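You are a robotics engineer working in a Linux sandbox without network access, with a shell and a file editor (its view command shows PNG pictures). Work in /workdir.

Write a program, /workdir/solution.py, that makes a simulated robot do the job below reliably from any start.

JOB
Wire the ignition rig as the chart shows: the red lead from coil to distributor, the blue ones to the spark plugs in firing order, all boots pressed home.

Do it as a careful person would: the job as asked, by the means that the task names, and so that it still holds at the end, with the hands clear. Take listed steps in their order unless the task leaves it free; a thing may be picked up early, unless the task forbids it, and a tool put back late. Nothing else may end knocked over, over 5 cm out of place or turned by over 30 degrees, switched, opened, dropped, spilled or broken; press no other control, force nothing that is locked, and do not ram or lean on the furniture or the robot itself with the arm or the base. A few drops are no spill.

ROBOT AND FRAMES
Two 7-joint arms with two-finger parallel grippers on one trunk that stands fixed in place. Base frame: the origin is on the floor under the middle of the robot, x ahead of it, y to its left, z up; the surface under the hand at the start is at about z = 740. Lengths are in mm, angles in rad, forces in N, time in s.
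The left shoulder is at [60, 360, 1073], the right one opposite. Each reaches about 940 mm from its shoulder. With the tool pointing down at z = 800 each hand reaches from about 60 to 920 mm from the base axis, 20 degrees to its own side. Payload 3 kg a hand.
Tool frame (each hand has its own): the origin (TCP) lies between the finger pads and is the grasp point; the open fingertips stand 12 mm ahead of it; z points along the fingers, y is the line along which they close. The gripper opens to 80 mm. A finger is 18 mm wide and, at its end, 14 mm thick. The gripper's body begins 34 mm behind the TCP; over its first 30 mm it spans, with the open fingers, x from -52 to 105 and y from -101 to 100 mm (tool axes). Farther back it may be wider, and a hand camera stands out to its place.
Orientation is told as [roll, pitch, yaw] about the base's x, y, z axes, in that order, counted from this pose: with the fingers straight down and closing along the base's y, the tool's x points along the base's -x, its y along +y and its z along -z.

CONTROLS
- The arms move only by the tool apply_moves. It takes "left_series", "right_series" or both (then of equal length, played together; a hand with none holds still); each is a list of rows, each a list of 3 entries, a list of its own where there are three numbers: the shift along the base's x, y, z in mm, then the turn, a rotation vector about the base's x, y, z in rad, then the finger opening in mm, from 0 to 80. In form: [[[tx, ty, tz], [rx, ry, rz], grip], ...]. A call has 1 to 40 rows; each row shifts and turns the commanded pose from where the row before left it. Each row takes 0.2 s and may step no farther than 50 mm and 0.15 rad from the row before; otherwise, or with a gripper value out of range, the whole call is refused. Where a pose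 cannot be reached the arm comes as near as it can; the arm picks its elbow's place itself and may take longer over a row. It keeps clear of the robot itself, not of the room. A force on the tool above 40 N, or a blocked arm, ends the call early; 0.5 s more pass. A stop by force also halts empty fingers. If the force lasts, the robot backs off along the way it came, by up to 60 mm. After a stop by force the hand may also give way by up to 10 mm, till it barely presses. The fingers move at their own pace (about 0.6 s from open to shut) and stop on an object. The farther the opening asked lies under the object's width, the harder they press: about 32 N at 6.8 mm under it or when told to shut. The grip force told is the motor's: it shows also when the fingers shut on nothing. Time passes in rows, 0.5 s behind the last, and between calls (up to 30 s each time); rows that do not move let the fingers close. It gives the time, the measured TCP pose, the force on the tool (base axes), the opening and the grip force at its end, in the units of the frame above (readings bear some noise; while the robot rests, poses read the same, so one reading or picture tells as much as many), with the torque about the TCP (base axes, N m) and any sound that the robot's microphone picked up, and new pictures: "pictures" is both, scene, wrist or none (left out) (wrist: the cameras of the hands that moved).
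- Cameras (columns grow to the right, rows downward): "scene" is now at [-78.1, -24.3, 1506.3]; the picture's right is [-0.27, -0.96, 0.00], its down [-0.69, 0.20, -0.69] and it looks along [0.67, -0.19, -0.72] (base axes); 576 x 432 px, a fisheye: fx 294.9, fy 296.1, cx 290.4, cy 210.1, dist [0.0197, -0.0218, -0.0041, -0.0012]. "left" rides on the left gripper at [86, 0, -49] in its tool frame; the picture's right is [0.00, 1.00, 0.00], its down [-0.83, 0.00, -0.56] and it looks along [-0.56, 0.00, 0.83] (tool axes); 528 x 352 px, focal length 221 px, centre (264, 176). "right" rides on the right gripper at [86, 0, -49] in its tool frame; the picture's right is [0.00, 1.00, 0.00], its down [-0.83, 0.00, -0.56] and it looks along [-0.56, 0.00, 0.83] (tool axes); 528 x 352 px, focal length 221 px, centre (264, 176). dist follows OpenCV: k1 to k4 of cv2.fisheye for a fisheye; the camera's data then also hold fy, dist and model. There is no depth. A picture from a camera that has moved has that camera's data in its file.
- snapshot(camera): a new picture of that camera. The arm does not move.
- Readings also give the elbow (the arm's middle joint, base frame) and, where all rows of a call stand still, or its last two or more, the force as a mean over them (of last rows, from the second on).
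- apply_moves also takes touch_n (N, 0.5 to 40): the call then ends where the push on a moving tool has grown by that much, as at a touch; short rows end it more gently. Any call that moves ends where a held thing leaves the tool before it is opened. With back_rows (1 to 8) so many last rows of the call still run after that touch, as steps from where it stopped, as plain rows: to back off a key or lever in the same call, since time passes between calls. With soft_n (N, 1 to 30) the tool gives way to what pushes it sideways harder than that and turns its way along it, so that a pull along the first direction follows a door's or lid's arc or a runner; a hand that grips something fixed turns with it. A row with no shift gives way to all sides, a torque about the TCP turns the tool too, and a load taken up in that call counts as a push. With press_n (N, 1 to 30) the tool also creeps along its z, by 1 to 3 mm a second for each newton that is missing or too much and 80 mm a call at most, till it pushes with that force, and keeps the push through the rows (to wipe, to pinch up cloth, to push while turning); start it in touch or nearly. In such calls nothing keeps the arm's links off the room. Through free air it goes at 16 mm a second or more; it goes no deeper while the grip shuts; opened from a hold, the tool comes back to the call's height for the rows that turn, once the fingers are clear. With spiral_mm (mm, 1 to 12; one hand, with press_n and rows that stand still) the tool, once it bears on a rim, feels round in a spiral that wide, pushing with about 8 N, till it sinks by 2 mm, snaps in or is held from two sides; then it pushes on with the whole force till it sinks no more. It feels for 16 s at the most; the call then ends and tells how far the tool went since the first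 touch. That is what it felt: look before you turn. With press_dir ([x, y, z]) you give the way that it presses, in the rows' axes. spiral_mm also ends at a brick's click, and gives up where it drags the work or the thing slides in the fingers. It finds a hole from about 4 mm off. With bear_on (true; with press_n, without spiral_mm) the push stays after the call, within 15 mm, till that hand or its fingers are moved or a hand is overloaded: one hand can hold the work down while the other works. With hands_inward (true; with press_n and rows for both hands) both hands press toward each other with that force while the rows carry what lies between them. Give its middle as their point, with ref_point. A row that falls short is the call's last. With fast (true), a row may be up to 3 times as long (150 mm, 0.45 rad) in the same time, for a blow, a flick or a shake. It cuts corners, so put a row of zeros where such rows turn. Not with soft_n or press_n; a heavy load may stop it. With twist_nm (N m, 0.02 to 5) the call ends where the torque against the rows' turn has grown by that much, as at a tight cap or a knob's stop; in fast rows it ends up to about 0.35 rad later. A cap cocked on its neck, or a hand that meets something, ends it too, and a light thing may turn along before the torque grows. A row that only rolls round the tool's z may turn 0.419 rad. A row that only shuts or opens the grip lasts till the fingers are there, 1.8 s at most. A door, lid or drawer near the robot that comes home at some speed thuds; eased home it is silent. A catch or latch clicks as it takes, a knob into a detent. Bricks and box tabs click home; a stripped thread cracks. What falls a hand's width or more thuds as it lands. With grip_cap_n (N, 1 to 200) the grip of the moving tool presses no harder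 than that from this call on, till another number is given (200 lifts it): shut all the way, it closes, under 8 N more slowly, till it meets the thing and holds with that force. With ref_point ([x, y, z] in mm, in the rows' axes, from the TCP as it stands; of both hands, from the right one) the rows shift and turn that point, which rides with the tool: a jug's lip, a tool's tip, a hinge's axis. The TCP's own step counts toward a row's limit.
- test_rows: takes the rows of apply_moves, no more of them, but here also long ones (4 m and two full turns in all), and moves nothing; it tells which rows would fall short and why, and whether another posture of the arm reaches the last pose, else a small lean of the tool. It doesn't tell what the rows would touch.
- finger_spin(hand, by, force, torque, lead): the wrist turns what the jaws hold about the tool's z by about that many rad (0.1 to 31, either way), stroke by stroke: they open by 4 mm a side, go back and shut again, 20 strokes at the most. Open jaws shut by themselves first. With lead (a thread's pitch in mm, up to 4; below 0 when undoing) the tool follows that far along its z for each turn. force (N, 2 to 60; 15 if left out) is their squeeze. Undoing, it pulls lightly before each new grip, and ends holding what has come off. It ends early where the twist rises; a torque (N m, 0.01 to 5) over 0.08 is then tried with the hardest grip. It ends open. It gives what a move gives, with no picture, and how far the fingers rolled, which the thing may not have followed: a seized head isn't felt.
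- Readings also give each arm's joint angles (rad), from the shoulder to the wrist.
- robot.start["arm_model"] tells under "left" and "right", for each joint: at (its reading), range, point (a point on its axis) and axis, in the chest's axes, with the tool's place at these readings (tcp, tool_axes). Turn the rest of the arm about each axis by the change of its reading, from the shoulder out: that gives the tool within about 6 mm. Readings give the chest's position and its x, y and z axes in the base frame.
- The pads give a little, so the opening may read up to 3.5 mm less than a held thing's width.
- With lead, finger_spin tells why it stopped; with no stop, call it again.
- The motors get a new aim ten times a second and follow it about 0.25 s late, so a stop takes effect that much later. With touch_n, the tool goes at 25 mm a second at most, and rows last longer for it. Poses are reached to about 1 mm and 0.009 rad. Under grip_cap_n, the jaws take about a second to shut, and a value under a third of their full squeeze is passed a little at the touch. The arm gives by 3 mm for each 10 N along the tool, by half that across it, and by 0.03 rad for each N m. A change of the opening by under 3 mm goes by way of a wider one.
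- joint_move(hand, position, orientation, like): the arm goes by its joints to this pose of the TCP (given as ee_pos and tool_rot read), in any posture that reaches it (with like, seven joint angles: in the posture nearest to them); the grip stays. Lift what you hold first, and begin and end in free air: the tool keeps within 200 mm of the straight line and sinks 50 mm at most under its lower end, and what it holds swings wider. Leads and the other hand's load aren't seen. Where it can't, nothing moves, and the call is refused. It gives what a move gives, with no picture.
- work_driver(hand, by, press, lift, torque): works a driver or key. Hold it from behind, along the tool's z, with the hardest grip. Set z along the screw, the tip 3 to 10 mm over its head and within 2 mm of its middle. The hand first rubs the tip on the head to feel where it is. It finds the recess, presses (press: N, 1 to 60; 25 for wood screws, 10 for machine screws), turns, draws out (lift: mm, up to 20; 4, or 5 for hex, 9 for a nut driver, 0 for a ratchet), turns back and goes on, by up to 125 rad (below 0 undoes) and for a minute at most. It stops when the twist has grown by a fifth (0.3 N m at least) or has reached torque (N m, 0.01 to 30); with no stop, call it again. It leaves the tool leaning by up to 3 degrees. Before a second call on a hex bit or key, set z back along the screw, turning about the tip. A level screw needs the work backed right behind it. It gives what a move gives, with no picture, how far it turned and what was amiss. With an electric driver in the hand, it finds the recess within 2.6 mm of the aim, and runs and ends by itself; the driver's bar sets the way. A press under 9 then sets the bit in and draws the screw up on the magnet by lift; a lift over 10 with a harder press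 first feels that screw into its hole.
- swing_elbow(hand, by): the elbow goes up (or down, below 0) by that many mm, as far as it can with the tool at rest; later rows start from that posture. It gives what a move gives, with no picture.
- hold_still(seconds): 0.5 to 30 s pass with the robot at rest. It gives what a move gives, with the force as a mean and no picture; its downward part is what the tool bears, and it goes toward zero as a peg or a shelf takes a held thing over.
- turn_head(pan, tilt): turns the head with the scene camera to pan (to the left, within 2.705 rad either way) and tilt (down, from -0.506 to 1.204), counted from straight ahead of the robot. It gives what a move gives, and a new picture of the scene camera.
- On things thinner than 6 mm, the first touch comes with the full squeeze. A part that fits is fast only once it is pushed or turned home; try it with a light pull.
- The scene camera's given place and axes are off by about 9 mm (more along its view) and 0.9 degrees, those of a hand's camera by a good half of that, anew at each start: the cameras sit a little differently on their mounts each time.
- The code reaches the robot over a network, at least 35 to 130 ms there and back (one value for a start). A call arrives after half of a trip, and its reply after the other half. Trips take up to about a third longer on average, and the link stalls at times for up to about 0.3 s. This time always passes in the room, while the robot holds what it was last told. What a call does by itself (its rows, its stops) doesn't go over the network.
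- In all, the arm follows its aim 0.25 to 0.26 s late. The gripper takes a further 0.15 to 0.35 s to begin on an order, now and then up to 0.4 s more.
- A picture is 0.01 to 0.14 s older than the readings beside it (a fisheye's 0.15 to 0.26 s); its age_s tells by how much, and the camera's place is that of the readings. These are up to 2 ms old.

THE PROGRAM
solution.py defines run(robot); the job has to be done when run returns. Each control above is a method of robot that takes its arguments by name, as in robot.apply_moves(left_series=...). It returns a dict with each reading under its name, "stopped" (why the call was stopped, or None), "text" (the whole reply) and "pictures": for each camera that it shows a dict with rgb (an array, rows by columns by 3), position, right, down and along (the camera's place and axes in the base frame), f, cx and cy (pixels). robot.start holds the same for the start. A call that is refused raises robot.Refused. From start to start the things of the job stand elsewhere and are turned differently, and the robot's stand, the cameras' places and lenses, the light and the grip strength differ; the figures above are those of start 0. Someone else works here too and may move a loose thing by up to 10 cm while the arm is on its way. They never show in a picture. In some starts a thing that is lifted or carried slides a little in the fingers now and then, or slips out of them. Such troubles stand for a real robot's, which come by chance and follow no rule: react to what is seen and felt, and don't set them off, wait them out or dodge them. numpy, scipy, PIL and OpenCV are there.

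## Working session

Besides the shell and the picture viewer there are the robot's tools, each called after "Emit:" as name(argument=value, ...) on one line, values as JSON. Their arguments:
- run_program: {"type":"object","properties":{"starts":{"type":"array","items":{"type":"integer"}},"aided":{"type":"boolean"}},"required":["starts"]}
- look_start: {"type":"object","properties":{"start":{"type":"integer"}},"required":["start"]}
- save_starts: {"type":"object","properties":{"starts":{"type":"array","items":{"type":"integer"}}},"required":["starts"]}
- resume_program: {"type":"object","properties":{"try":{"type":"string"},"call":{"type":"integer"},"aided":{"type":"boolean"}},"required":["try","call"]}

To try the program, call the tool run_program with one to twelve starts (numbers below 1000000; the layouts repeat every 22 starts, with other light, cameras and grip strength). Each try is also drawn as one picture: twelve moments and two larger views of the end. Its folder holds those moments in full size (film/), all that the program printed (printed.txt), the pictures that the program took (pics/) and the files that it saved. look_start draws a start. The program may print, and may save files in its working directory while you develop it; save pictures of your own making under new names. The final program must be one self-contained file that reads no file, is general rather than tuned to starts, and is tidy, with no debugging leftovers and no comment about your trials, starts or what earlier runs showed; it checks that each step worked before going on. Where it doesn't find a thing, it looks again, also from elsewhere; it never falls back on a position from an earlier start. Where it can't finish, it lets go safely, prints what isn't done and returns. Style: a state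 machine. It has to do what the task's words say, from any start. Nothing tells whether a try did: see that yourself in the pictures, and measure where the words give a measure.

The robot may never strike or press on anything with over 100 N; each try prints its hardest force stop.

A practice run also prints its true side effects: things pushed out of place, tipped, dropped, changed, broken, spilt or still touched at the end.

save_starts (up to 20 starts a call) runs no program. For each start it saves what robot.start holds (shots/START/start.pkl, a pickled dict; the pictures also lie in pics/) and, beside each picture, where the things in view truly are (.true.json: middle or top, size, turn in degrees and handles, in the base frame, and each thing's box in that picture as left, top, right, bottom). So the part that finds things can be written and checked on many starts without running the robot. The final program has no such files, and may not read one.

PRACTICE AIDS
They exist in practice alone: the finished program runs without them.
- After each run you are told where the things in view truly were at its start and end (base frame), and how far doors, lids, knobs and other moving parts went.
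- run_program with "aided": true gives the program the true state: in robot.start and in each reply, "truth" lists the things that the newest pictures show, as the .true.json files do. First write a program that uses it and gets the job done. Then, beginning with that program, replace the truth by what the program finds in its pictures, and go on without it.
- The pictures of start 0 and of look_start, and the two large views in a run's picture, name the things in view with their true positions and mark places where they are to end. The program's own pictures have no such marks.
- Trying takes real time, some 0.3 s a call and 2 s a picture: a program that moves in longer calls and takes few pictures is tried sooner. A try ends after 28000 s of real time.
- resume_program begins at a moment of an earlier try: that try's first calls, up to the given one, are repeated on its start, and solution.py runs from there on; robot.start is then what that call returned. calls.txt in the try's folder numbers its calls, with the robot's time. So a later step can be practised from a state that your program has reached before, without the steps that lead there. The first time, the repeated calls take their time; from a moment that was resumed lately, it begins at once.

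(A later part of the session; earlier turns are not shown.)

```bash
cd /workdir && wc -l src/*.py dev_hook.py && cat src/10_head.py src/20_kin.py src/30_things.py
```

```text
  111 src/10_head.py
   81 src/20_kin.py
  209 src/30_things.py
  124 src/40_view.py
  196 src/45_scene.py
  239 src/50_arm.py
  216 src/60_errands.py
  331 src/70_job.py
   73 dev_hook.py
 1580 total
"""Wires the ignition rig: red lead from coil to distributor, blue leads as the chart shows.

Lengths are in mm, angles in rad, forces in N, all in the robot's base frame unless named otherwise.
"""
import heapq
import itertools
from collections import Counter
from dataclasses import dataclass, replace
from enum import Enum, auto
from functools import cached_property

import cv2
import numpy as np
from scipy.ndimage import gaussian_filter1d
from scipy.optimize import least_squares, linear_sum_assignment
from scipy.spatial import cKDTree
from scipy.spatial.distance import cdist
from scipy.spatial.transform import Rotation

TABLE = 740.0
CLEAR = TABLE + 340  # a hand at this height passes over everything on the table
UP = np.array([0.0, 0.0, 1.0])
SIDE = {"left": 1, "right": -1}


class Setback(Exception):
    """A step did not work; the state machine looks again and tries anew."""


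class Refusal(Setback):
    """The robot did not take an order."""


class Snag(Setback):
    """A hand, or the lead in it, has met something."""


# ---------------------------------------------------------------- geometry

def norm(v):
    return np.linalg.norm(v, axis=-1)


def unit(v):
    v = np.asarray(v, float)
    return v / np.maximum(norm(v), 1e-9)[..., None]


def ramp(value, low, high):
    return np.clip((value - low) / (high - low), 0, 1)


def level(angle):
    """The level direction at this angle from the base's x."""
    return np.array([np.cos(angle), np.sin(angle), 0.0])


def turn(rotvec):
    return Rotation.from_rotvec(rotvec).as_matrix()


def rotvec(matrix):
    return Rotation.from_matrix(matrix).as_rotvec()


def across(v, axis):
    """The part of v at right angles to a unit axis."""
    return v - np.sum(v * axis, -1, keepdims=True) * axis


@dataclass
class Pose:
    """A place and axes. On a route, the hand may pitch by `slack` to suit the arm."""
    p: np.ndarray
    R: np.ndarray
    slack: float = 0.0

    def shifted(self, by, slack=0.0):
        return Pose(self.p + by, self.R, slack)

    def at_height(self, z, slack=0.0):
        return self.shifted(UP * (z - self.p[2]), slack)

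    def world(self, local):
        return np.asarray(local) @ self.R.T + self.p

    def local(self, world):
        return (np.asarray(world) - self.p) @ self.R

    def toward(self, other, share):
        return Pose(self.p + share * (other.p - self.p), turn(share * rotvec(other.R @ self.R.T)) @ self.R,
                    self.slack + share * (other.slack - self.slack))

    def gap(self, other):
        return norm(other.p - self.p), norm(rotvec(other.R @ self.R.T))


def subdivide(poses, step=35, angle=0.2):
    """The poses after the first, with more between them so that no step is longer than given."""
    out = []
    for a, b in zip(poses, poses[1:]):
        shift, swing = a.gap(b)
        n = int(max(shift / step, swing / angle)) + 1
        out += [a.toward(b, (i + 1) / n) for i in range(n)]
    return out


def grid(*ranges):
    return np.stack(np.meshgrid(*ranges, indexing="ij"), -1).reshape(-1, len(ranges)).astype(float)


# ---------------------------------------------------------------- arm postures

def angle_about(axis, a, b):
    """The turn about the axis that brings a toward b."""
    a, b = across(a, axis), across(b, axis)
    return np.arctan2(np.cross(a, b) @ axis, np.sum(a * b, -1))


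def angles_about_two(outer, inner, a, b, branch):
    """Turns about two crossing axes, the inner one first, that bring a to b, and where there are such."""
    cos = outer @ inner
    s = (b @ outer - cos * (a @ inner)) / (1 - cos ** 2)
    t = (a @ inner - cos * (b @ outer)) / (1 - cos ** 2)
    rest = (1 - s ** 2 - t ** 2 - 2 * s * t * cos) / (1 - cos ** 2)
    between = np.outer(s, outer) + np.outer(t, inner) + np.outer(branch * np.sqrt(np.abs(rest)), np.cross(outer, inner))
    return angle_about(outer, between, b), angle_about(inner, a, between), rest >= 0


class Kinematics:
    """One arm's joints, worked out for many postures at once."""

    EASY = np.array([0.2, 0.3, 0.0, 1.9, 0.4, 1.1, -1.6])
    WEIGHT = np.array([0.15, 0.1, 0.5, 0.05, 0.12, 0.25, 0.08])

    def __init__(self, model, chest):
        self.at = np.array(model["at"])
        self.low, self.high = np.array(model["range"]).T
        self.points = chest.world(model["point"])
        self.axes = unit(np.array(model["axis"]) @ chest.R.T)
        self.tool = Pose(chest.world(model["tcp"]), chest.R @ np.array(model["tool_axes"]).T)
        self.skew = [np.cross(np.eye(3), axis) for axis in self.axes]

    def spin(self, joint, by):
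        K, by = self.skew[joint], by[:, None, None]
        return np.eye(3) + np.sin(by) * K + (1 - np.cos(by)) * (K @ K)

    def forward(self, q):
        """TCP, tool axes and the middles of balls along the arm, for each row of joint angles."""
        R, t, points, axes = np.tile(np.eye(3), (len(q), 1, 1)), np.zeros((len(q), 3)), [], []
        for joint, point in enumerate(self.points):
            points.append(R @ point + t)
            axes.append(R @ self.axes[joint])
            R = R @ self.spin(joint, q[:, joint] - self.at[joint])
            t = points[-1] - R @ point
        tcp, elbow, wrist, flange = R @ self.tool.p + t, points[3], points[4], points[6]
        balls = [points[2], elbow + 50 * axes[3], elbow - 50 * axes[3], (2 * elbow + wrist) / 3,
                 (elbow + 2 * wrist) / 3, wrist + 55 * axes[5], wrist - 55 * axes[5], flange]
        return tcp, R @ self.tool.R, np.stack(balls, 1)

    def pose(self, q):
        p, R, _ = self.forward(np.array([q]))
        return Pose(p[0], R[0])

    def leeway(self, q):
        return np.minimum(q - self.low, self.high - q)

    def postures(self, pose):
        """All postures that reach the pose: in closed form, for each of many angles of the last joint."""
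        last, wrist_branch, shoulder_branch = (a.ravel() for a in np.meshgrid(
            np.arange(self.low[6] + 0.11, self.high[6] - 0.1, 0.025) - self.at[6], (1, -1), (1, -1)))
        shoulder, elbow, wrist, flange = self.points[[0, 3, 4, 6]]
        axes, moved = self.axes, pose.R @ self.tool.R.T
        R = moved @ self.spin(6, -last)
        span = shoulder - (pose.p + moved @ (flange - self.tool.p) + R @ (wrist - flange))
        upper, fore = norm(shoulder - elbow), norm(wrist - elbow)
        cos = (upper ** 2 + fore ** 2 - norm(span) ** 2) / (2 * upper * fore)
        bent = angle_about(axes[3], wrist - elbow, shoulder - elbow)
        q4 = bent - np.sign(bent) * np.arccos(np.clip(cos, -1, 1))
        seen_from_forearm = unit(elbow + self.spin(3, -q4) @ (shoulder - elbow) - wrist)
        seen_from_hand = unit(np.einsum("nji,nj->ni", R, span))
        q5, q6, wrist_ok = angles_about_two(axes[4], axes[5], seen_from_hand, seen_from_forearm, wrist_branch)
        R = R @ self.spin(5, -q6) @ self.spin(4, -q5) @ self.spin(3, -q4)
        q1, q2, shoulder_ok = angles_about_two(axes[0], axes[1], axes[2], R @ axes[2], shoulder_branch)
        q3 = angle_about(axes[2], axes[3], self.spin(1, -q2) @ self.spin(0, -q1) @ R @ axes[3])
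        q = self.low + (np.column_stack([q1, q2, q3, q4, q5, q6, last]) + self.at - self.low) % (2 * np.pi)
        easy = (self.leeway(q).min(1) > 0.1) & (q[:, 3] > 0.6) & (np.abs(q[:, 2]) < 1.6)
        return q[(np.abs(cos) < 1) & wrist_ok & shoulder_ok & easy]

    def strain(self, q):
        """How awkward postures are."""
        return (self.WEIGHT * (q - self.EASY) ** 2 + 5 * np.maximum(0.5 - self.leeway(q), 0) ** 2).sum(-1)


# ---------------------------------------------------------------- the things of the job

CABLE_RADIUS = 3.5
LEAD_LENGTH = 535.0  # from mouth to mouth


@dataclass(frozen=True)
class Mould:
    """A kind of boot. `hold` and `depth` (how far a post goes in) count from the mouth."""
    colour: str
    radius: float
    length: float
    hold: float
    depth: float


BLACK = Mould("black", 9.0, 36.0, 20.0, 15.5)
ORANGE = Mould("orange", 8.0, 50.0, 25.0, 27.5)


@dataclass(eq=False)
class Boot:
    mould: Mould
    mouth: np.ndarray
    axis: np.ndarray  # out of the mouth
    post: str = None  # what it sits on
    seen: bool = True  # else it is only known from where its cable ends

    def behind_mouth(self, by):
        return self.mouth - np.multiply.outer(by, self.axis)

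    @property
    def middle(self):
        return self.behind_mouth(self.mould.length / 2)

    @property
    def tail(self):
        return self.behind_mouth(self.mould.length)

    def balls(self):
        return balls(self.behind_mouth(np.arange(6, self.mould.length - 6, 5)), self.mould.radius)


@dataclass(eq=False)
class Lead:
    """A lead, taken from one of its ends."""
    colour: str
    boot: Boot
    far_boot: Boot
    path: np.ndarray  # the cable from boot to far_boot

    def reversed(self):
        return Lead(self.colour, self.far_boot, self.boot, self.path[::-1])

    @property
    def posts(self):
        return {self.boot.post, self.far_boot.post} - {None}

    @property
    def curl(self):
        """1 where the far leg of the lead's loop lies left of the near one, -1 where it lies to the right."""
        ways = np.diff(self.path, axis=0)
        return -np.sign(np.cross(ways[:-1], ways[1:])[:, 2].sum())

    @property
    def crossed(self):
        """Whether the legs of the lead's loop touch, so that one may stay hooked on the other when lifted."""
        parts = self.balls()[:, :2]
        return cdist(parts[:len(parts) // 3], parts[-len(parts) // 3:]).min() < 18

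    @property
    def tidy(self):
        """Whether the lead lies as it must for its near boot to go on a plug."""
        return self.curl < 0 and not self.crossed and self.boot.seen

    @property
    def pinned(self):
        """How surely the far leg lies on the near one, from 0 to 1."""
        parts = self.balls()
        return lies_on(parts[-len(parts) // 3:], parts[:len(parts) // 3])

    def balls(self):
        """The lead as an obstacle. Where it arches through the air it gives way, so it counts as thinner."""
        give = np.clip(0.3 * (self.path[:, 2] - TABLE - 25), 0, 9)
        return np.vstack([self.boot.balls(), balls(self.path, CABLE_RADIUS - give), self.far_boot.balls()[::-1]])


def lies_on(upper, lower):
    """How surely one string of balls lies on another, from 0 to 1."""
    apart = cdist(lower[:, :2], upper[:, :2])

    def heights(parts, apart):
        """Where two cables run together the views blend them, so their heights are taken from either side."""
        sure = np.flatnonzero((apart.min(1) > 8) | (parts[:, 3] > CABLE_RADIUS))
        return np.interp(np.arange(len(parts)), sure, parts[sure, 2])

    i, j = np.nonzero(apart < np.maximum(lower[:, 3:], upper[:, 3]) + 2)
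    above = heights(upper, apart.T)[j] - heights(lower, apart)[i]
    return ramp(above[above < 30], 0.5, 4).max(initial=0)


@dataclass
class Post:
    """A spark plug or tower that takes a boot."""
    name: str
    mould: Mould
    tip: np.ndarray
    axis: np.ndarray  # the way in which the boot is pushed on

    def seated(self):
        return Boot(self.mould, self.tip + self.axis * self.mould.depth, self.axis, self.name)


def balls(points, radius):
    points = np.reshape(points, (-1, 3))
    return np.column_stack([points, np.broadcast_to(radius, len(points))])


def box_skin(low, high, step):
    points = grid(*(np.linspace(a, b, int((b - a) / step) + 2) for a, b in zip(low, high)))
    return balls(points[(np.isclose(points, low) | np.isclose(points, high)).any(1)], 0)


class Rig:
    """The rig's parts. Its frame lies on the table under the distributor, with the plugs pointing along -x."""

    TOWER_HEIGHT = 118.6
    TOWERS = {"centre": (0, 0), "near left": (-22.35, 22.35), "far left": (22.35, 22.35),
              "far right": (22.35, -22.35), "near right": (-22.35, -22.35)}
    PLUGS = {"plug %d" % (i + 1): (-50.0, 274.6 - 46 * i, 45.0) for i in range(4)}
    COIL = (-38.0, -120.5, 45.3)
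    NEAR_EDGE, LEFT_EDGE, WALL = -352, 710, -595

    def __init__(self, frame):
        self.frame = frame
        self.ahead = frame.R[:, 0]
        posts = [Post(name, BLACK, frame.world([*at, self.TOWER_HEIGHT]), -UP) for name, at in self.TOWERS.items()]
        posts += [Post(name, ORANGE, frame.world(at), self.ahead) for name, at in self.PLUGS.items()]
        posts.append(Post("coil", BLACK, frame.world(self.COIL), self.ahead))
        self.posts = {post.name: post for post in posts}
        solid = self.solid()
        self.balls = balls(frame.world(solid[:, :3]), solid[:, 3])
        self.tree = cKDTree(self.balls[:, :3])

    def floor(self, points):
        """The height under which nothing lies at these points."""
        x, y, _ = np.moveaxis(self.frame.local(points), -1, 0)
        chart = np.where(np.abs(y - 160) < 270, 4 * np.maximum(x - 30, 0), 0)
        return TABLE + chart - 2 * np.maximum(self.NEAR_EDGE - 10 - x, 0)

    def heading(self, degrees):
        return self.frame.R @ level(np.radians(degrees))

    def solid(self):
        """Balls over the rig, and over the space behind it where the chart and the battery stand."""
        ring = np.array([level(a) for a in np.arange(0, 6.28, 0.2)])
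        cap = [ring * 37 + UP * z for z in range(8, 89, 8)] + [ring * r + UP * 88 for r in (12, 25)]
        coil = [ring[:, ::-1] * (22 if x > 30 else 12) + self.COIL + [x, 0, 0] for x in range(28, 150, 8)]
        return np.vstack([
            balls(cap, 6), balls(coil, 6), box_skin((45, -27, 15), (75, 27, 70), 10),
            balls([[*at, z] for at in self.TOWERS.values() for z in (98, 105, 112)], 6.5),
            balls([np.add(at, [x, 0, 0]) for at in (*self.PLUGS.values(), self.COIL) for x in range(6, 46, 6)], 6),
            box_skin((-40, -40, 8), (40, 40, 9), 8), box_skin((-4, 107, 0), (44, 305, 71), 10),
            balls([[62 + 0.5 * z, y, z] for y, z in grid(range(-110, 430, 18), range(0, 271, 18))], 0),
            box_skin((100, -560, 0), (300, -250, 195), 25), box_skin((100, 440, 0), (300, 640, 90), 25)])


# ---------------------------------------------------------------- keeping clear

LINK_RADIUS = 60.0
HAND_BALLS = np.array([[0, 0, -10, 40], [0, 70, -66, 45], [0, -70, -66, 45], [93, 0, -60, 20], [0, 0, -120, 55]])


def hand_boxes(width):
    """The hand as rounded boxes in the tool frame: middle, half sizes, rounding."""
    boxes = [[0, 0, -49, 17, 95, 10, 5], [0, 0, -84, 24, 92, 14, 8], [-37, 0, -70, 15, 20, 25, 0],
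             [93, 0, -60, 0, 0, 0, 18], [55, 0, -68, 25, 4, 0, 8], [0, 0, -145, 0, 0, 5, 52]]
    for side in (1, -1):
        for z, tall, thick in ((2, 10, 7), (-13, 5, 10), (-26, 8, 14)):
            boxes.append([0, side * (width / 2 + thick), z, 9, thick, tall, 0])
    boxes = np.array(boxes, float)
    return boxes[:, :3], boxes[:, 3:6], boxes[:, 6]


class Obstacles:
    """Balls that the robot keeps clear of, beside the table and the wall on its right; `soft` ones where it can."""

    def __init__(self, parts, wall, soft=()):
        self.balls, self.wall = np.vstack(parts), wall
        self.soft = Obstacles(soft, wall) if soft else None
        self.tree = cKDTree(self.balls[:, :3])

    def gap(self, points):
        apart, nearest = self.tree.query(points, distance_upper_bound=200)
        apart = apart - self.balls[np.minimum(nearest, len(self.balls) - 1), 3]
        return np.minimum(apart, np.minimum(points[..., 2] - TABLE, points[..., 1] - self.wall))

    def hand_gap(self, pose, width):
        """The free space round a hand, up to 60 mm; the table only counts where the hand would touch it."""
        middle, half, rounding = hand_boxes(width)
        least = (pose.world(middle) - half @ np.abs(pose.R.T) - rounding[:, None]).min(0)
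        if least[2] < TABLE + 0.3:
            return least[2] - TABLE - 10
        near = self.balls[self.tree.query_ball_point(pose.world([0, 0, -70]), 180)]
        beyond = np.abs(pose.local(near[:, :3])[:, None] - middle) - half
        apart = norm(np.maximum(beyond, 0)) + np.minimum(beyond.max(2), 0) - rounding - near[:, 3:]
        return min(apart.min(initial=60), least[1] - self.wall - 20)
```

```bash
cd /workdir && cat src/50_arm.py src/60_errands.py
```

```text
# ---------------------------------------------------------------- the arms

class Link:
    """The robot and its newest readings."""

    def __init__(self, robot):
        self.robot, self.readings = robot, robot.start

    def call(self, control, **arguments):
        try:
            reply = getattr(self.robot, control)(**arguments)
        except self.robot.Refused as refusal:
            raise Refusal("%s was refused: %s" % (control, refusal))
        if control != "snapshot":
            self.readings = reply
        return reply


def easiest_route(layers, costs):
    """One posture from each layer, each close to the one before, at the least cost; None where there is no such."""
    total, links = costs[0], []
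    for before, layer, own in zip(layers, layers[1:], costs[1:]):
        step = cdist(layer, before)
        totals = total + np.where(step < 0.9, 6 * step ** 2, np.inf)
        total = own + totals.min(1)
        links.append(totals.argmin(1))
        if np.isinf(total).all():
            return None
    picks = [total.argmin()]
    for link in reversed(links):
        picks.insert(0, link[picks[0]])
    return np.array([layer[i] for layer, i in zip(layers, picks)])


class Arm:
    """Plans and makes the moves of one arm."""

    FLIP = np.diag([-1.0, 1.0, -1.0])
    MARKS = np.array([[0, 0, 0], [0, 100, -40], [0, -100, -40], [90, 0, -50]])
    REST = np.array([-0.1, -1.1, 0.0, 2.85, 0.0, 1.2, -1.6])

    def __init__(self, link, name):
        self.link, self.name, self.side = link, name, SIDE[name]
        start = link.robot.start
        chest = Pose(np.array(start["chest position"]), np.array(start["chest axes"]).T)
        self.joints = Kinematics(start["arm_model"][name], chest)
        self.camera = Camera(start["pictures"][name], self.pose)
        self.opening, self.rest = 80.0, self.REST.copy()

    def reading(self, what):
        return np.array(self.link.readings["%s_%s" % (self.name, what)], float)

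    @property
    def pose(self):
        return Pose(self.reading("ee_pos"), Rotation.from_euler("xyz", self.reading("tool_rot")).as_matrix() @ self.FLIP)

    @property
    def q(self):
        return self.reading("joint angles")

    @property
    def width(self):
        return float(self.reading("width"))

    @property
    def tug(self):
        """The force on the hand, but for an upward push."""
        return norm(np.minimum(self.reading("force"), [np.inf, np.inf, 0]))

    def balls(self):
        """This arm as an obstacle to the other one."""
        links = self.joints.forward(self.q[None])[2]
        return np.vstack([balls(links, LINK_RADIUS + 20), balls(self.pose.world(HAND_BALLS[:, :3]), HAND_BALLS[:, 3] + 20)])

    def picture(self):
        rgb = self.link.call("snapshot", camera=self.name)["pictures"][self.name]["rgb"]
        return View(self.camera, self.pose, self.width, rgb)

    # -- planning

    def choices(self, pose, width, obstacles):
        """The postures that reach a pose within its slack without touching anything, and what each costs."""
        found, costs = [np.zeros((0, 7))], [np.zeros(0)]
        steps = int(pose.slack / 0.22)
        for pitch in 0.22 * np.arange(-steps, steps + 1):
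            pitched = Pose(pose.p, pose.R @ turn([0, pitch, 0]))
            gap = obstacles.hand_gap(pitched, width)
            q = self.joints.postures(pitched) if gap > 0 else []
            if len(q):
                room = obstacles.gap(self.joints.forward(q)[2]).min(1) - LINK_RADIUS
                cost = self.joints.strain(q) + 3 * pitch ** 2 + 0.05 * (max(25 - gap, 0) + np.maximum(60 - room, 0))
                if obstacles.soft and steps:
                    cost += 0.1 * max(15 - obstacles.soft.hand_gap(pitched, width), 0)
                found.append(q[room > 12])
                costs.append(cost[room > 12])
        return np.vstack(found), np.concatenate(costs)

    def plan(self, legs, width, obstacles, from_here=True):
        """The easiest postures along legs (lists of poses), one array a leg, or None where there are none."""
        starts = [self.pose if from_here else legs[0][0]] + [leg[-1] for leg in legs]
        layers = [(-1, self.q[None], np.zeros(1))] if from_here else []
        for number, leg in enumerate(legs):
            for pose in subdivide([starts[number]] + leg):
                layers.append((number, *self.choices(pose, width, obstacles)))
                if not len(layers[-1][1]):
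                    return None
        for pauses in (1, 4):  # with pauses, the elbow has time to swing round
            numbers, postures, costs = zip(*(layer for layer in layers for _ in range(pauses)))
            route = easiest_route(postures, costs)
            if route is not None:
                return [route[np.equal(numbers, number)] for number in range(len(legs))]
        return None

    def marks(self, q):
        p, R, _ = self.joints.forward(q)
        return p[:, None] + self.MARKS @ R.transpose(0, 2, 1)

    # -- moving

    def place(self, pose, like=None):
        """Goes to a pose by the joints or, where that is refused and the pose is near, along a straight line."""
        before = self.tug
        try:
            reply = self.link.call("joint_move", hand=self.name, position=pose.p.tolist(),
                                   orientation=Rotation.from_matrix(pose.R @ self.FLIP).as_euler("xyz").tolist(),
                                   like=(self.q if like is None else like).tolist())
        except Refusal:
            if np.greater(self.pose.gap(pose), (60, 0.5)).any():
                raise
            reply = self.shift(pose.p - self.pose.p, 6, rotvec(pose.R @ self.pose.R.T))
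            if not reply["stopped"] and self.pose.gap(pose)[0] > 6:
                raise
        if reply["stopped"] or self.tug > max(before + 1, 8):
            raise Snag(reply["stopped"] or "the %s hand is caught on something" % self.name)

    def follow(self, route, obstacles, stride=700):
        """Goes through planned postures, leaving out those that an even joint move passes closely enough."""
        route = np.vstack([self.q, route])
        poses = [self.joints.pose(q) for q in route]
        allowed = np.clip([obstacles.hand_gap(pose, self.width) / 2 for pose in poses], 4, 25)
        i = 0
        while i < len(route) - 1:
            j = i + 1
            while (j < len(route) - 1 and norm(poses[j + 1].p - poses[i].p) < stride
                   and self.passes(route[i:j + 2], allowed[i:j + 2])):
                j += 1
            try:
                self.place(poses[j], route[j])
                i = j
            except Refusal:
                if j == i + 1:
                    raise
                stride = 0

    def retrace(self, route, obstacles):
        """Goes back to the beginning of a route that it has followed part of the way."""
        nearest = norm(route - self.q).argmin()
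        self.follow(route[max(nearest - 1, 0)::-1], obstacles)

    def passes(self, route, allowed):
        even = self.marks(np.linspace(route[0], route[-1], 12 * len(route)))
        return (norm(even[:, None] - self.marks(route)).max(2).min(0) < allowed).all()

    def swing_to(self, goal, obstacles):
        """Changes posture high over the table, along the shortest of many bowed joint paths that is free."""
        start = self.q
        if np.abs(goal - start).max() < 0.06:
            return
        stops = int(np.abs(goal - start).max() / 1.2) + 1
        share = np.linspace(0, 1, 8 * stops + 1)[:, None]
        for count in (1, 600):
            bows = np.random.default_rng(0).normal(size=(count, 1, 7)) * np.linspace(0, 0.8, count)[:, None, None]
            paths = start + share * (goal - start) + 4 * share * (1 - share) * bows
            p, R, links = self.joints.forward(paths.reshape(-1, 7))
            points = np.concatenate([links, p[:, None] + HAND_BALLS[:, :3] @ R.transpose(0, 2, 1)], 1)
            radii = np.r_[[LINK_RADIUS] * links.shape[1], HAND_BALLS[:, 3]]
            room = (np.minimum(obstacles.gap(points), points[..., 2] - CLEAR + 100) - radii).min(1).reshape(count, -1)
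            free = (room.min(1) > min(room[0, 0], room[0, -1], 35) - 10) & (self.joints.leeway(paths).min((1, 2)) > 0)
            if free.any():
                length = norm(np.diff(p.reshape(count, -1, 3), axis=1)).sum(1) + 200 * norm(bows[:, 0])
                stride = 8 if count == 1 else 4
                for q in paths[np.where(free, length, np.inf).argmin(), stride::stride]:
                    self.place(self.joints.pose(q), q)
                return
        raise Setback("the %s arm finds no free way to change its posture" % self.name)

    def look(self, eye, target, obstacles, roll=0.0):
        """Takes a picture of the target from a place high over the table."""
        best = (np.inf, None)
        for swivel in (0, 0.5, -0.5, 1.0, -1.0, 1.5, -1.5):
            pose = self.camera.aimed(eye, target, level(swivel - self.side * (np.pi / 2 + roll)))
            q, cost = self.choices(pose, self.width, obstacles)
            if len(q):
                cost = cost + swivel ** 2 + 0.1 * ((q - self.q) ** 2).sum(1)
                best = min(best, (cost.min(), q[cost.argmin()]), key=lambda option: option[0])
        if best[1] is None:
            raise Setback("the %s camera cannot get to %s" % (self.name, np.round(eye)))
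        self.swing_to(best[1], obstacles)
        return self.picture()

    def way_out(self, away, obstacles):
        """Postures that lead up from the table: first as near to `away` as is free of leads, then straight up."""
        pose, ways = self.pose, []
        for by in [away, 60 * UP] + [30 * UP + reach * level(angle) for reach in (70, 140) for angle in np.arange(8) * np.pi / 4]:
            way = [pose.shifted(by, 0.25), pose.shifted(by).at_height(CLEAR - 50, 0.7)]
            soft = obstacles.soft or obstacles
            crowding = sum(max(3 - soft.hand_gap(step, self.width), 0) for step in subdivide([pose] + way, 20))
            ways.append((crowding + norm(by - away) / 3, way))
        for _, way in sorted(ways, key=lambda option: option[0]):
            routes = self.plan([way], self.width, obstacles)
            if routes:
                return np.vstack([self.q, routes[0]])
        return None

    def withdraw(self, away, obstacles):
        """Backs away, rises clear of the table and goes to rest. Where a lead hooks it, it goes back and round it."""
        for _ in range(4):
            if self.pose.p[2] > CLEAR - 60:
                break
            route = self.way_out(away, obstacles)
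            if route is None:
                self.shift(UP * 70, 10, touch_n=10)
                continue
            try:
                self.follow(route, obstacles, stride=110)
            except Snag:
                away = 140 * unit(across(np.cross(self.reading("wrist_torque"), self.reading("force")), UP)) + 20 * UP
                self.retrace(route, obstacles)
        self.swing_to(self.rest, obstacles)

    def shift(self, by, rows=1, swing=(0, 0, 0), **options):
        series = [[np.divide(by, rows).tolist(), np.divide(swing, rows).tolist(), self.opening]] * rows
        return self.link.call("apply_moves", **{self.name + "_series": series}, **options)

    def grip(self, opening):
        self.opening = float(opening)
        return self.shift([0, 0, 0])


# ---------------------------------------------------------------- ways to move a lead

HANG = np.array([-88.0, 75.0, -335.0])  # from a boot held level to the lead's free end, where it curls to the left


@dataclass(frozen=True)
class Grip:
    """How a hand holds a rod: it leans back, with its camera toward the rod's end (facing 1) or away from it (-1)."""
    lean: float
    facing: int

    def axes(self, ahead, side=UP):
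        side = unit(across(side, ahead))
        x = self.facing * (np.cos(self.lean) * ahead + np.sin(self.lean) * side)
        z = np.sin(self.lean) * ahead - np.cos(self.lean) * side
        return np.column_stack([x, np.cross(z, x), z])


TOWER_GRIP = Grip(0.72, 1)
BOOT_GRIPS = Grip(0.35, 1), Grip(0.2, -1), Grip(0.05, 1), TOWER_GRIP
CABLE_GRIPS = Grip(0.05, 1), Grip(0.05, -1)


@dataclass
class Hold:
    """A way to grip a lead: by its boot, or by the cable some way `back` from where the boot would be held."""
    lead: Lead
    grip: Grip
    back: float
    pose: Pose
    opening: float

    @classmethod
    def on_boot(cls, lead, grip):
        boot = lead.boot
        pose = Pose(boot.behind_mouth(boot.mould.hold) + UP * 7.5, grip.axes(boot.axis))
        return cls(lead, grip, 0.0, pose.at_height(max(pose.p[2], TABLE + 16)), 2 * boot.mould.radius + 8)

    @classmethod
    def on_cable(cls, lead, index, grip):
        pose = Pose(lead.path[index], grip.axes(unit(across(lead.path[index - 2] - lead.path[index + 2], UP))))
        back = lead.boot.mould.length - lead.boot.mould.hold + index * Scene.STEP
        return cls(lead, grip, back, pose.at_height(max(pose.p[2] + 6, TABLE + 13.1)), 19.0)

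    @property
    def hang(self):
        """From the hand to the free end of the lifted lead, with x along the part that is held."""
        return HANG * (1, self.lead.curl, 1) if not self.back else np.array([-15, 0, HANG[2] + 0.6 * self.back])

    def lift(self):
        return [self.pose.shifted(UP * 45), self.pose.shifted(UP * 150 - 100 * across(self.pose.R[:, 2], UP), 0.45)]

    def hoist(self, goal, hand):
        """The way on which the lead, hanging free, gets to a pose; a wide turn takes the camera round the outside."""
        halfway = self.pose.toward(goal, 0.5).R
        if self.pose.gap(goal)[1] > 2 and halfway[1, 0] * SIDE[hand] < 0:
            halfway = turn(UP * np.pi) @ halfway
        return self.lift() + [Pose(self.lift()[-1].p, halfway).at_height(TABLE - self.hang[2] + 80, 0.7), goal]


@dataclass
class Errand:
    """One pick and place: the hand goes along `legs`, then seats the boot on the post or else lays it down."""
    kind: str
    cost: float
    hand: str
    hold: Hold
    legs: list
    post: Post = None
    routes: list = None  # the arm's postures on the two legs of the approach and on the others

    def approach(self):
        above, aslant = self.hold.lift()
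        return [[Pose(aslant.p, self.legs[0][2].R).at_height(CLEAR + 20, 0.7), aslant], [above]]


class Errands:
    """Thinks up errands for the leads as they lie now."""

    # Where a lead's free end waits (x, and y from its post): apart from the others and from the later arches.
    PARKING = {"coil": (-185, -165), "plug 1": (-215, -180), "plug 2": (-285, -185),
               "plug 3": (-245, -180), "plug 4": (-285, -185)}
    # From which sides a hand can come to a tower, in degrees; the way round decides where the lead will arch.
    SIDES = {"centre": (-90, -105), "near left": (90, 105, 75), "far left": (-260, 100, -245, 115),
             "far right": (-95, -110), "near right": (-90, -105)}
    LOOP, SPLAY = 38, 125  # half the width between a laid lead's boots: as a rule, and when it is turned over
    ROLL = 1.0

    def __init__(self, rig, leads, hard, misses):
        self.rig, self.leads, self.hard, self.misses = rig, leads, hard, misses

    def others(self, lead):
        return [other.balls() for other in self.leads if lead.far_boot not in (other.boot, other.far_boot)]

    def crowding(self, hold, own=True):
        """How far the hand would push into leads on its way to a hold; endless where it would touch the rig."""
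        poses = [hold.pose] + subdivide([hold.pose] + hold.lift(), 20)
        if min(self.hard.hand_gap(pose, hold.opening) for pose in poses) < 1.5:
            return np.inf
        mine = hold.lead.balls()
        held = norm(mine[:, :3] - hold.pose.p).argmin()
        mine = mine[own & (np.abs(np.arange(len(mine)) - held) > 7)]
        leads = Obstacles(self.others(hold.lead) + [mine], self.hard.wall)
        return max(2 - min(leads.hand_gap(pose, hold.opening) for pose in poses), 0)

    def holds(self, lead, grips, indices=()):
        """The best holds, each with its cost: on a lead's boot with these grips, or on these points of its cable."""
        on_table = self.rig.frame.local(lead.path)[:, 0] > Rig.NEAR_EDGE - 25
        options = [(0.5 * rank, Hold.on_boot(lead, grip)) for rank, grip in enumerate(grips) if lead.boot.seen]
        options += [(2 + index / 10, Hold.on_cable(lead, index, grip))
                    for index in indices if on_table[index] for grip in CABLE_GRIPS]
        options = [(cost + self.crowding(hold) + sum(3 for miss in self.misses if norm(miss - hold.pose.p) < 10), hold)
                   for cost, hold in options]
        return sorted((option for option in options if np.isfinite(option[0])), key=lambda option: option[0])[:6]

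    def to_tower(self, lead, name):
        """Errands that seat the lead's near boot on a tower of the distributor."""
        post, start = self.rig.posts[name], np.degrees(angle_about(UP, self.rig.ahead, lead.boot.axis))
        for cost, hold in self.holds(lead, [TOWER_GRIP]):
            for rank, degrees in enumerate(self.SIDES[name]):
                side = self.rig.heading(degrees)
                R, halfway = hold.grip.axes(post.axis, side), hold.grip.axes(unit(self.rig.heading((start + degrees) / 2) - UP))
                way = self.way_to_tower(hold, halfway, Pose(post.tip - R @ hold.pose.local(lead.boot.mouth), R), side)
                awkward = 0.3 * rank + 2 * (abs(degrees - start) > 200)
                yield Errand("seat", cost + awkward, "left" if side[1] > 0 else "right", hold, [way], post)

    def way_to_tower(self, hold, halfway, goal, side):
        """Comes to the tower from the side, so that leads over it are nudged away and not trapped under the boot."""
        world, ahead = self.rig.frame.world, self.rig.ahead
        if hold.lead.colour == "red":
            way = [hold.lift()[0], Pose(world([-150, -170, 150]), halfway, 0.7), goal.shifted(70 * (side + UP - ahead), 0.45)]
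        elif side[1] > 0:
            way = hold.lift() + [Pose(world([-140, 100, 250]), halfway, 0.7), goal.shifted(60 * side + 100 * UP, 0.25)]
        else:
            way = hold.lift() + [Pose(world([-190, -40, 260]), halfway, 0.7), goal.shifted(35 * side + 90 * UP - 50 * ahead, 0.45)]
        return way + [goal.shifted(35 * side + 20 * UP), goal.shifted(10 * UP)]

    def to_plug(self, lead, name):
        """Errands that lift the lead off the table, set its free end down where it is to wait, and seat its near boot."""
        rig, post, hand = self.rig, self.rig.posts[name], "right" if name == "coil" else "left"
        row = (0, rig.frame.local(post.tip)[1], 0)
        for (cost, hold), short in itertools.product(self.holds(lead, BOOT_GRIPS), (0, 25, 50)):
            R = hold.grip.axes(post.axis)
            goal = Pose(post.tip - R @ hold.pose.local(lead.boot.mouth), R)
            over = np.add((*self.PARKING[name], 0), (0, short, 0)) - turn(UP * np.radians(-20)) @ hold.hang
            way = [Pose(rig.frame.world(np.add(place, row)), hold.grip.axes(rig.heading(degrees)), slack)
                   for place, degrees, slack in ((over + 60 * UP, -20, 0.25), (over, -20, 0.25),
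                                                 (over + (0, 55, -110), -20, 0.25), ((-135, -35, 130), -10, 0))]
            legs = [hold.hoist(way[0], hand), way[1:] + [goal.shifted(40 * (UP - rig.ahead)), goal.shifted(-15 * rig.ahead)]]
            yield Errand("seat", cost + short / 15, hand, hold, legs, post)

    def intrusion(self, points):
        """How far points reach into the ground in front of the plugs, over which the wired leads come to lie."""
        x, y, _ = np.moveaxis(self.rig.frame.local(points), -1, 0)
        return (np.interp(x, (-220, -110), (320, 255)) - y).max(-1)

    def slots(self, lead, half_width):
        """Free places for a loose lead, each with its cost: for a blue one far to the left, for the red one right."""
        rig, blue = self.rig, lead.colour == "blue"
        loop = grid(range(-235, 26, 20), np.linspace(-1, 1, 7), [0])
        loop[:, 1] *= np.interp(loop[:, 0], (-200, 0), (self.LOOP, half_width))
        places = rig.frame.world(grid(range(-110, -9, 25), range(100, 631, 10) if blue else range(-380, -239, 20), [0]))
        R = rig.frame.R @ turn(UP * (0 if blue else -0.3))
        ground = places[:, None] + loop @ R.T
        free = cKDTree(np.vstack(self.others(lead) + [rig.balls])[:, :2]).query(ground[..., :2])[0]
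        costs = 0.3 * (np.where(loop[:, 0] > -40, 40, 20) - free).max(1, initial=0)
        x, y, _ = np.moveaxis(rig.frame.local(ground), -1, 0)
        if blue:
            limit = Rig.LEFT_EDGE - (170 if lead.crossed else 45)  # a crossed lead may fall open to either side
            costs += 0.5 * np.maximum(y.max(1) - limit, 0) + 3 * (self.intrusion(ground) > -10) + (limit - y.max(1)) / 150
        else:
            costs += np.hypot(x.mean(1) + 170, y.mean(1) + 240) / 150
        costs -= x.mean(1) / 300
        return [(costs[i], Pose(places[i], R)) for i in np.argsort(costs)[:6]]

    def to_side(self, lead):
        """Errands that lay a loose lead beside the rig. A crossed one only falls open when lifted by its upper leg."""
        slots, hand = self.slots(lead, self.LOOP), "left" if lead.colour == "blue" else "right"
        for end in (lead, lead.reversed()):
            kind = "uncross %+d" % end.curl if lead.crossed else "aside"
            awkward = 2 * end.pinned if lead.crossed else 1.5 * (end is not lead)
            for (cost, hold), (extra, slot) in itertools.product(self.holds(end, BOOT_GRIPS, range(3, 16, 2)), slots):
                down = Pose(slot.world([-hold.back, -self.LOOP * end.curl, 19]), hold.grip.axes(slot.R[:, 0]))
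                over = Pose(slot.world((-15, 30 * end.curl, 0) - hold.hang), down.R, 0.25)
                legs = [hold.hoist(over.shifted(UP * 60, 0.25), hand), [over, down.shifted(UP * 40), down]]
                yield Errand(kind, cost + awkward + extra, hand, hold, legs)

    def turn_over(self, lead):
        """Errands that lay a blue lead on its other side: the hand rolls it and spreads its legs the other way round."""
        curl = lead.curl
        for (cost, hold), (extra, slot) in itertools.product(self.holds(lead, BOOT_GRIPS), self.slots(lead, self.SPLAY)):
            first, last = (turn(-curl * self.ROLL * ahead) @ hold.grip.axes(ahead)
                           for ahead in (slot.R @ level(-0.6 * curl), slot.R @ level(0.4 * curl)))
            over = Pose(slot.world([15, -(self.SPLAY + 60) * curl, -HANG[2]]), first, 0.25)
            down = Pose(slot.world([-20, self.SPLAY * curl, 75 * self.ROLL]), last)
            legs = [hold.hoist(over.shifted(UP * 60, 0.25), "left"), [over, down.shifted(UP * 40), down]]
            yield Errand("turn over", cost + extra, "left", hold, legs)

    def to_free_spot(self, lead):
        """Errands that draw the free end of a half-wired lead to where a leaning hand can take its boot."""
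        rig, post, spots = self.rig, lead.far_boot.post, []
        for x, y in grid(range(-265, -139, 25), range(-235, -159, 25)):
            axis = rig.heading(0.3 * x - 8)
            place = rig.frame.world([x, rig.frame.local(rig.posts[post].tip)[1] + y, BLACK.radius])
            boot = Boot(BLACK, place + BLACK.hold * axis, axis)
            if norm(place - lead.boot.middle) > 25:
                crowding = self.crowding(replace(Hold.on_boot(replace(lead, boot=boot), TOWER_GRIP), opening=40), own=False)
                spots.append((0.5 * crowding + norm(np.subtract((x, y), self.PARKING[post])) / 100, boot))
        spots = sorted(spots, key=lambda option: option[0])[:4]
        for (cost, hold), (extra, boot), hand in itertools.product(self.holds(lead, CABLE_GRIPS, range(3, 34, 2)), spots, SIDE):
            down = Pose(boot.behind_mouth(BLACK.hold + hold.back) + UP * 14, hold.grip.axes(boot.axis))
            lift = UP * (50 + hold.back / 2)
            yield Errand("draw by cable" if hold.back else "draw", 0.6 * cost + extra, hand, hold,
                         [[hold.pose.shifted(lift), down.shifted(lift), down]])
```

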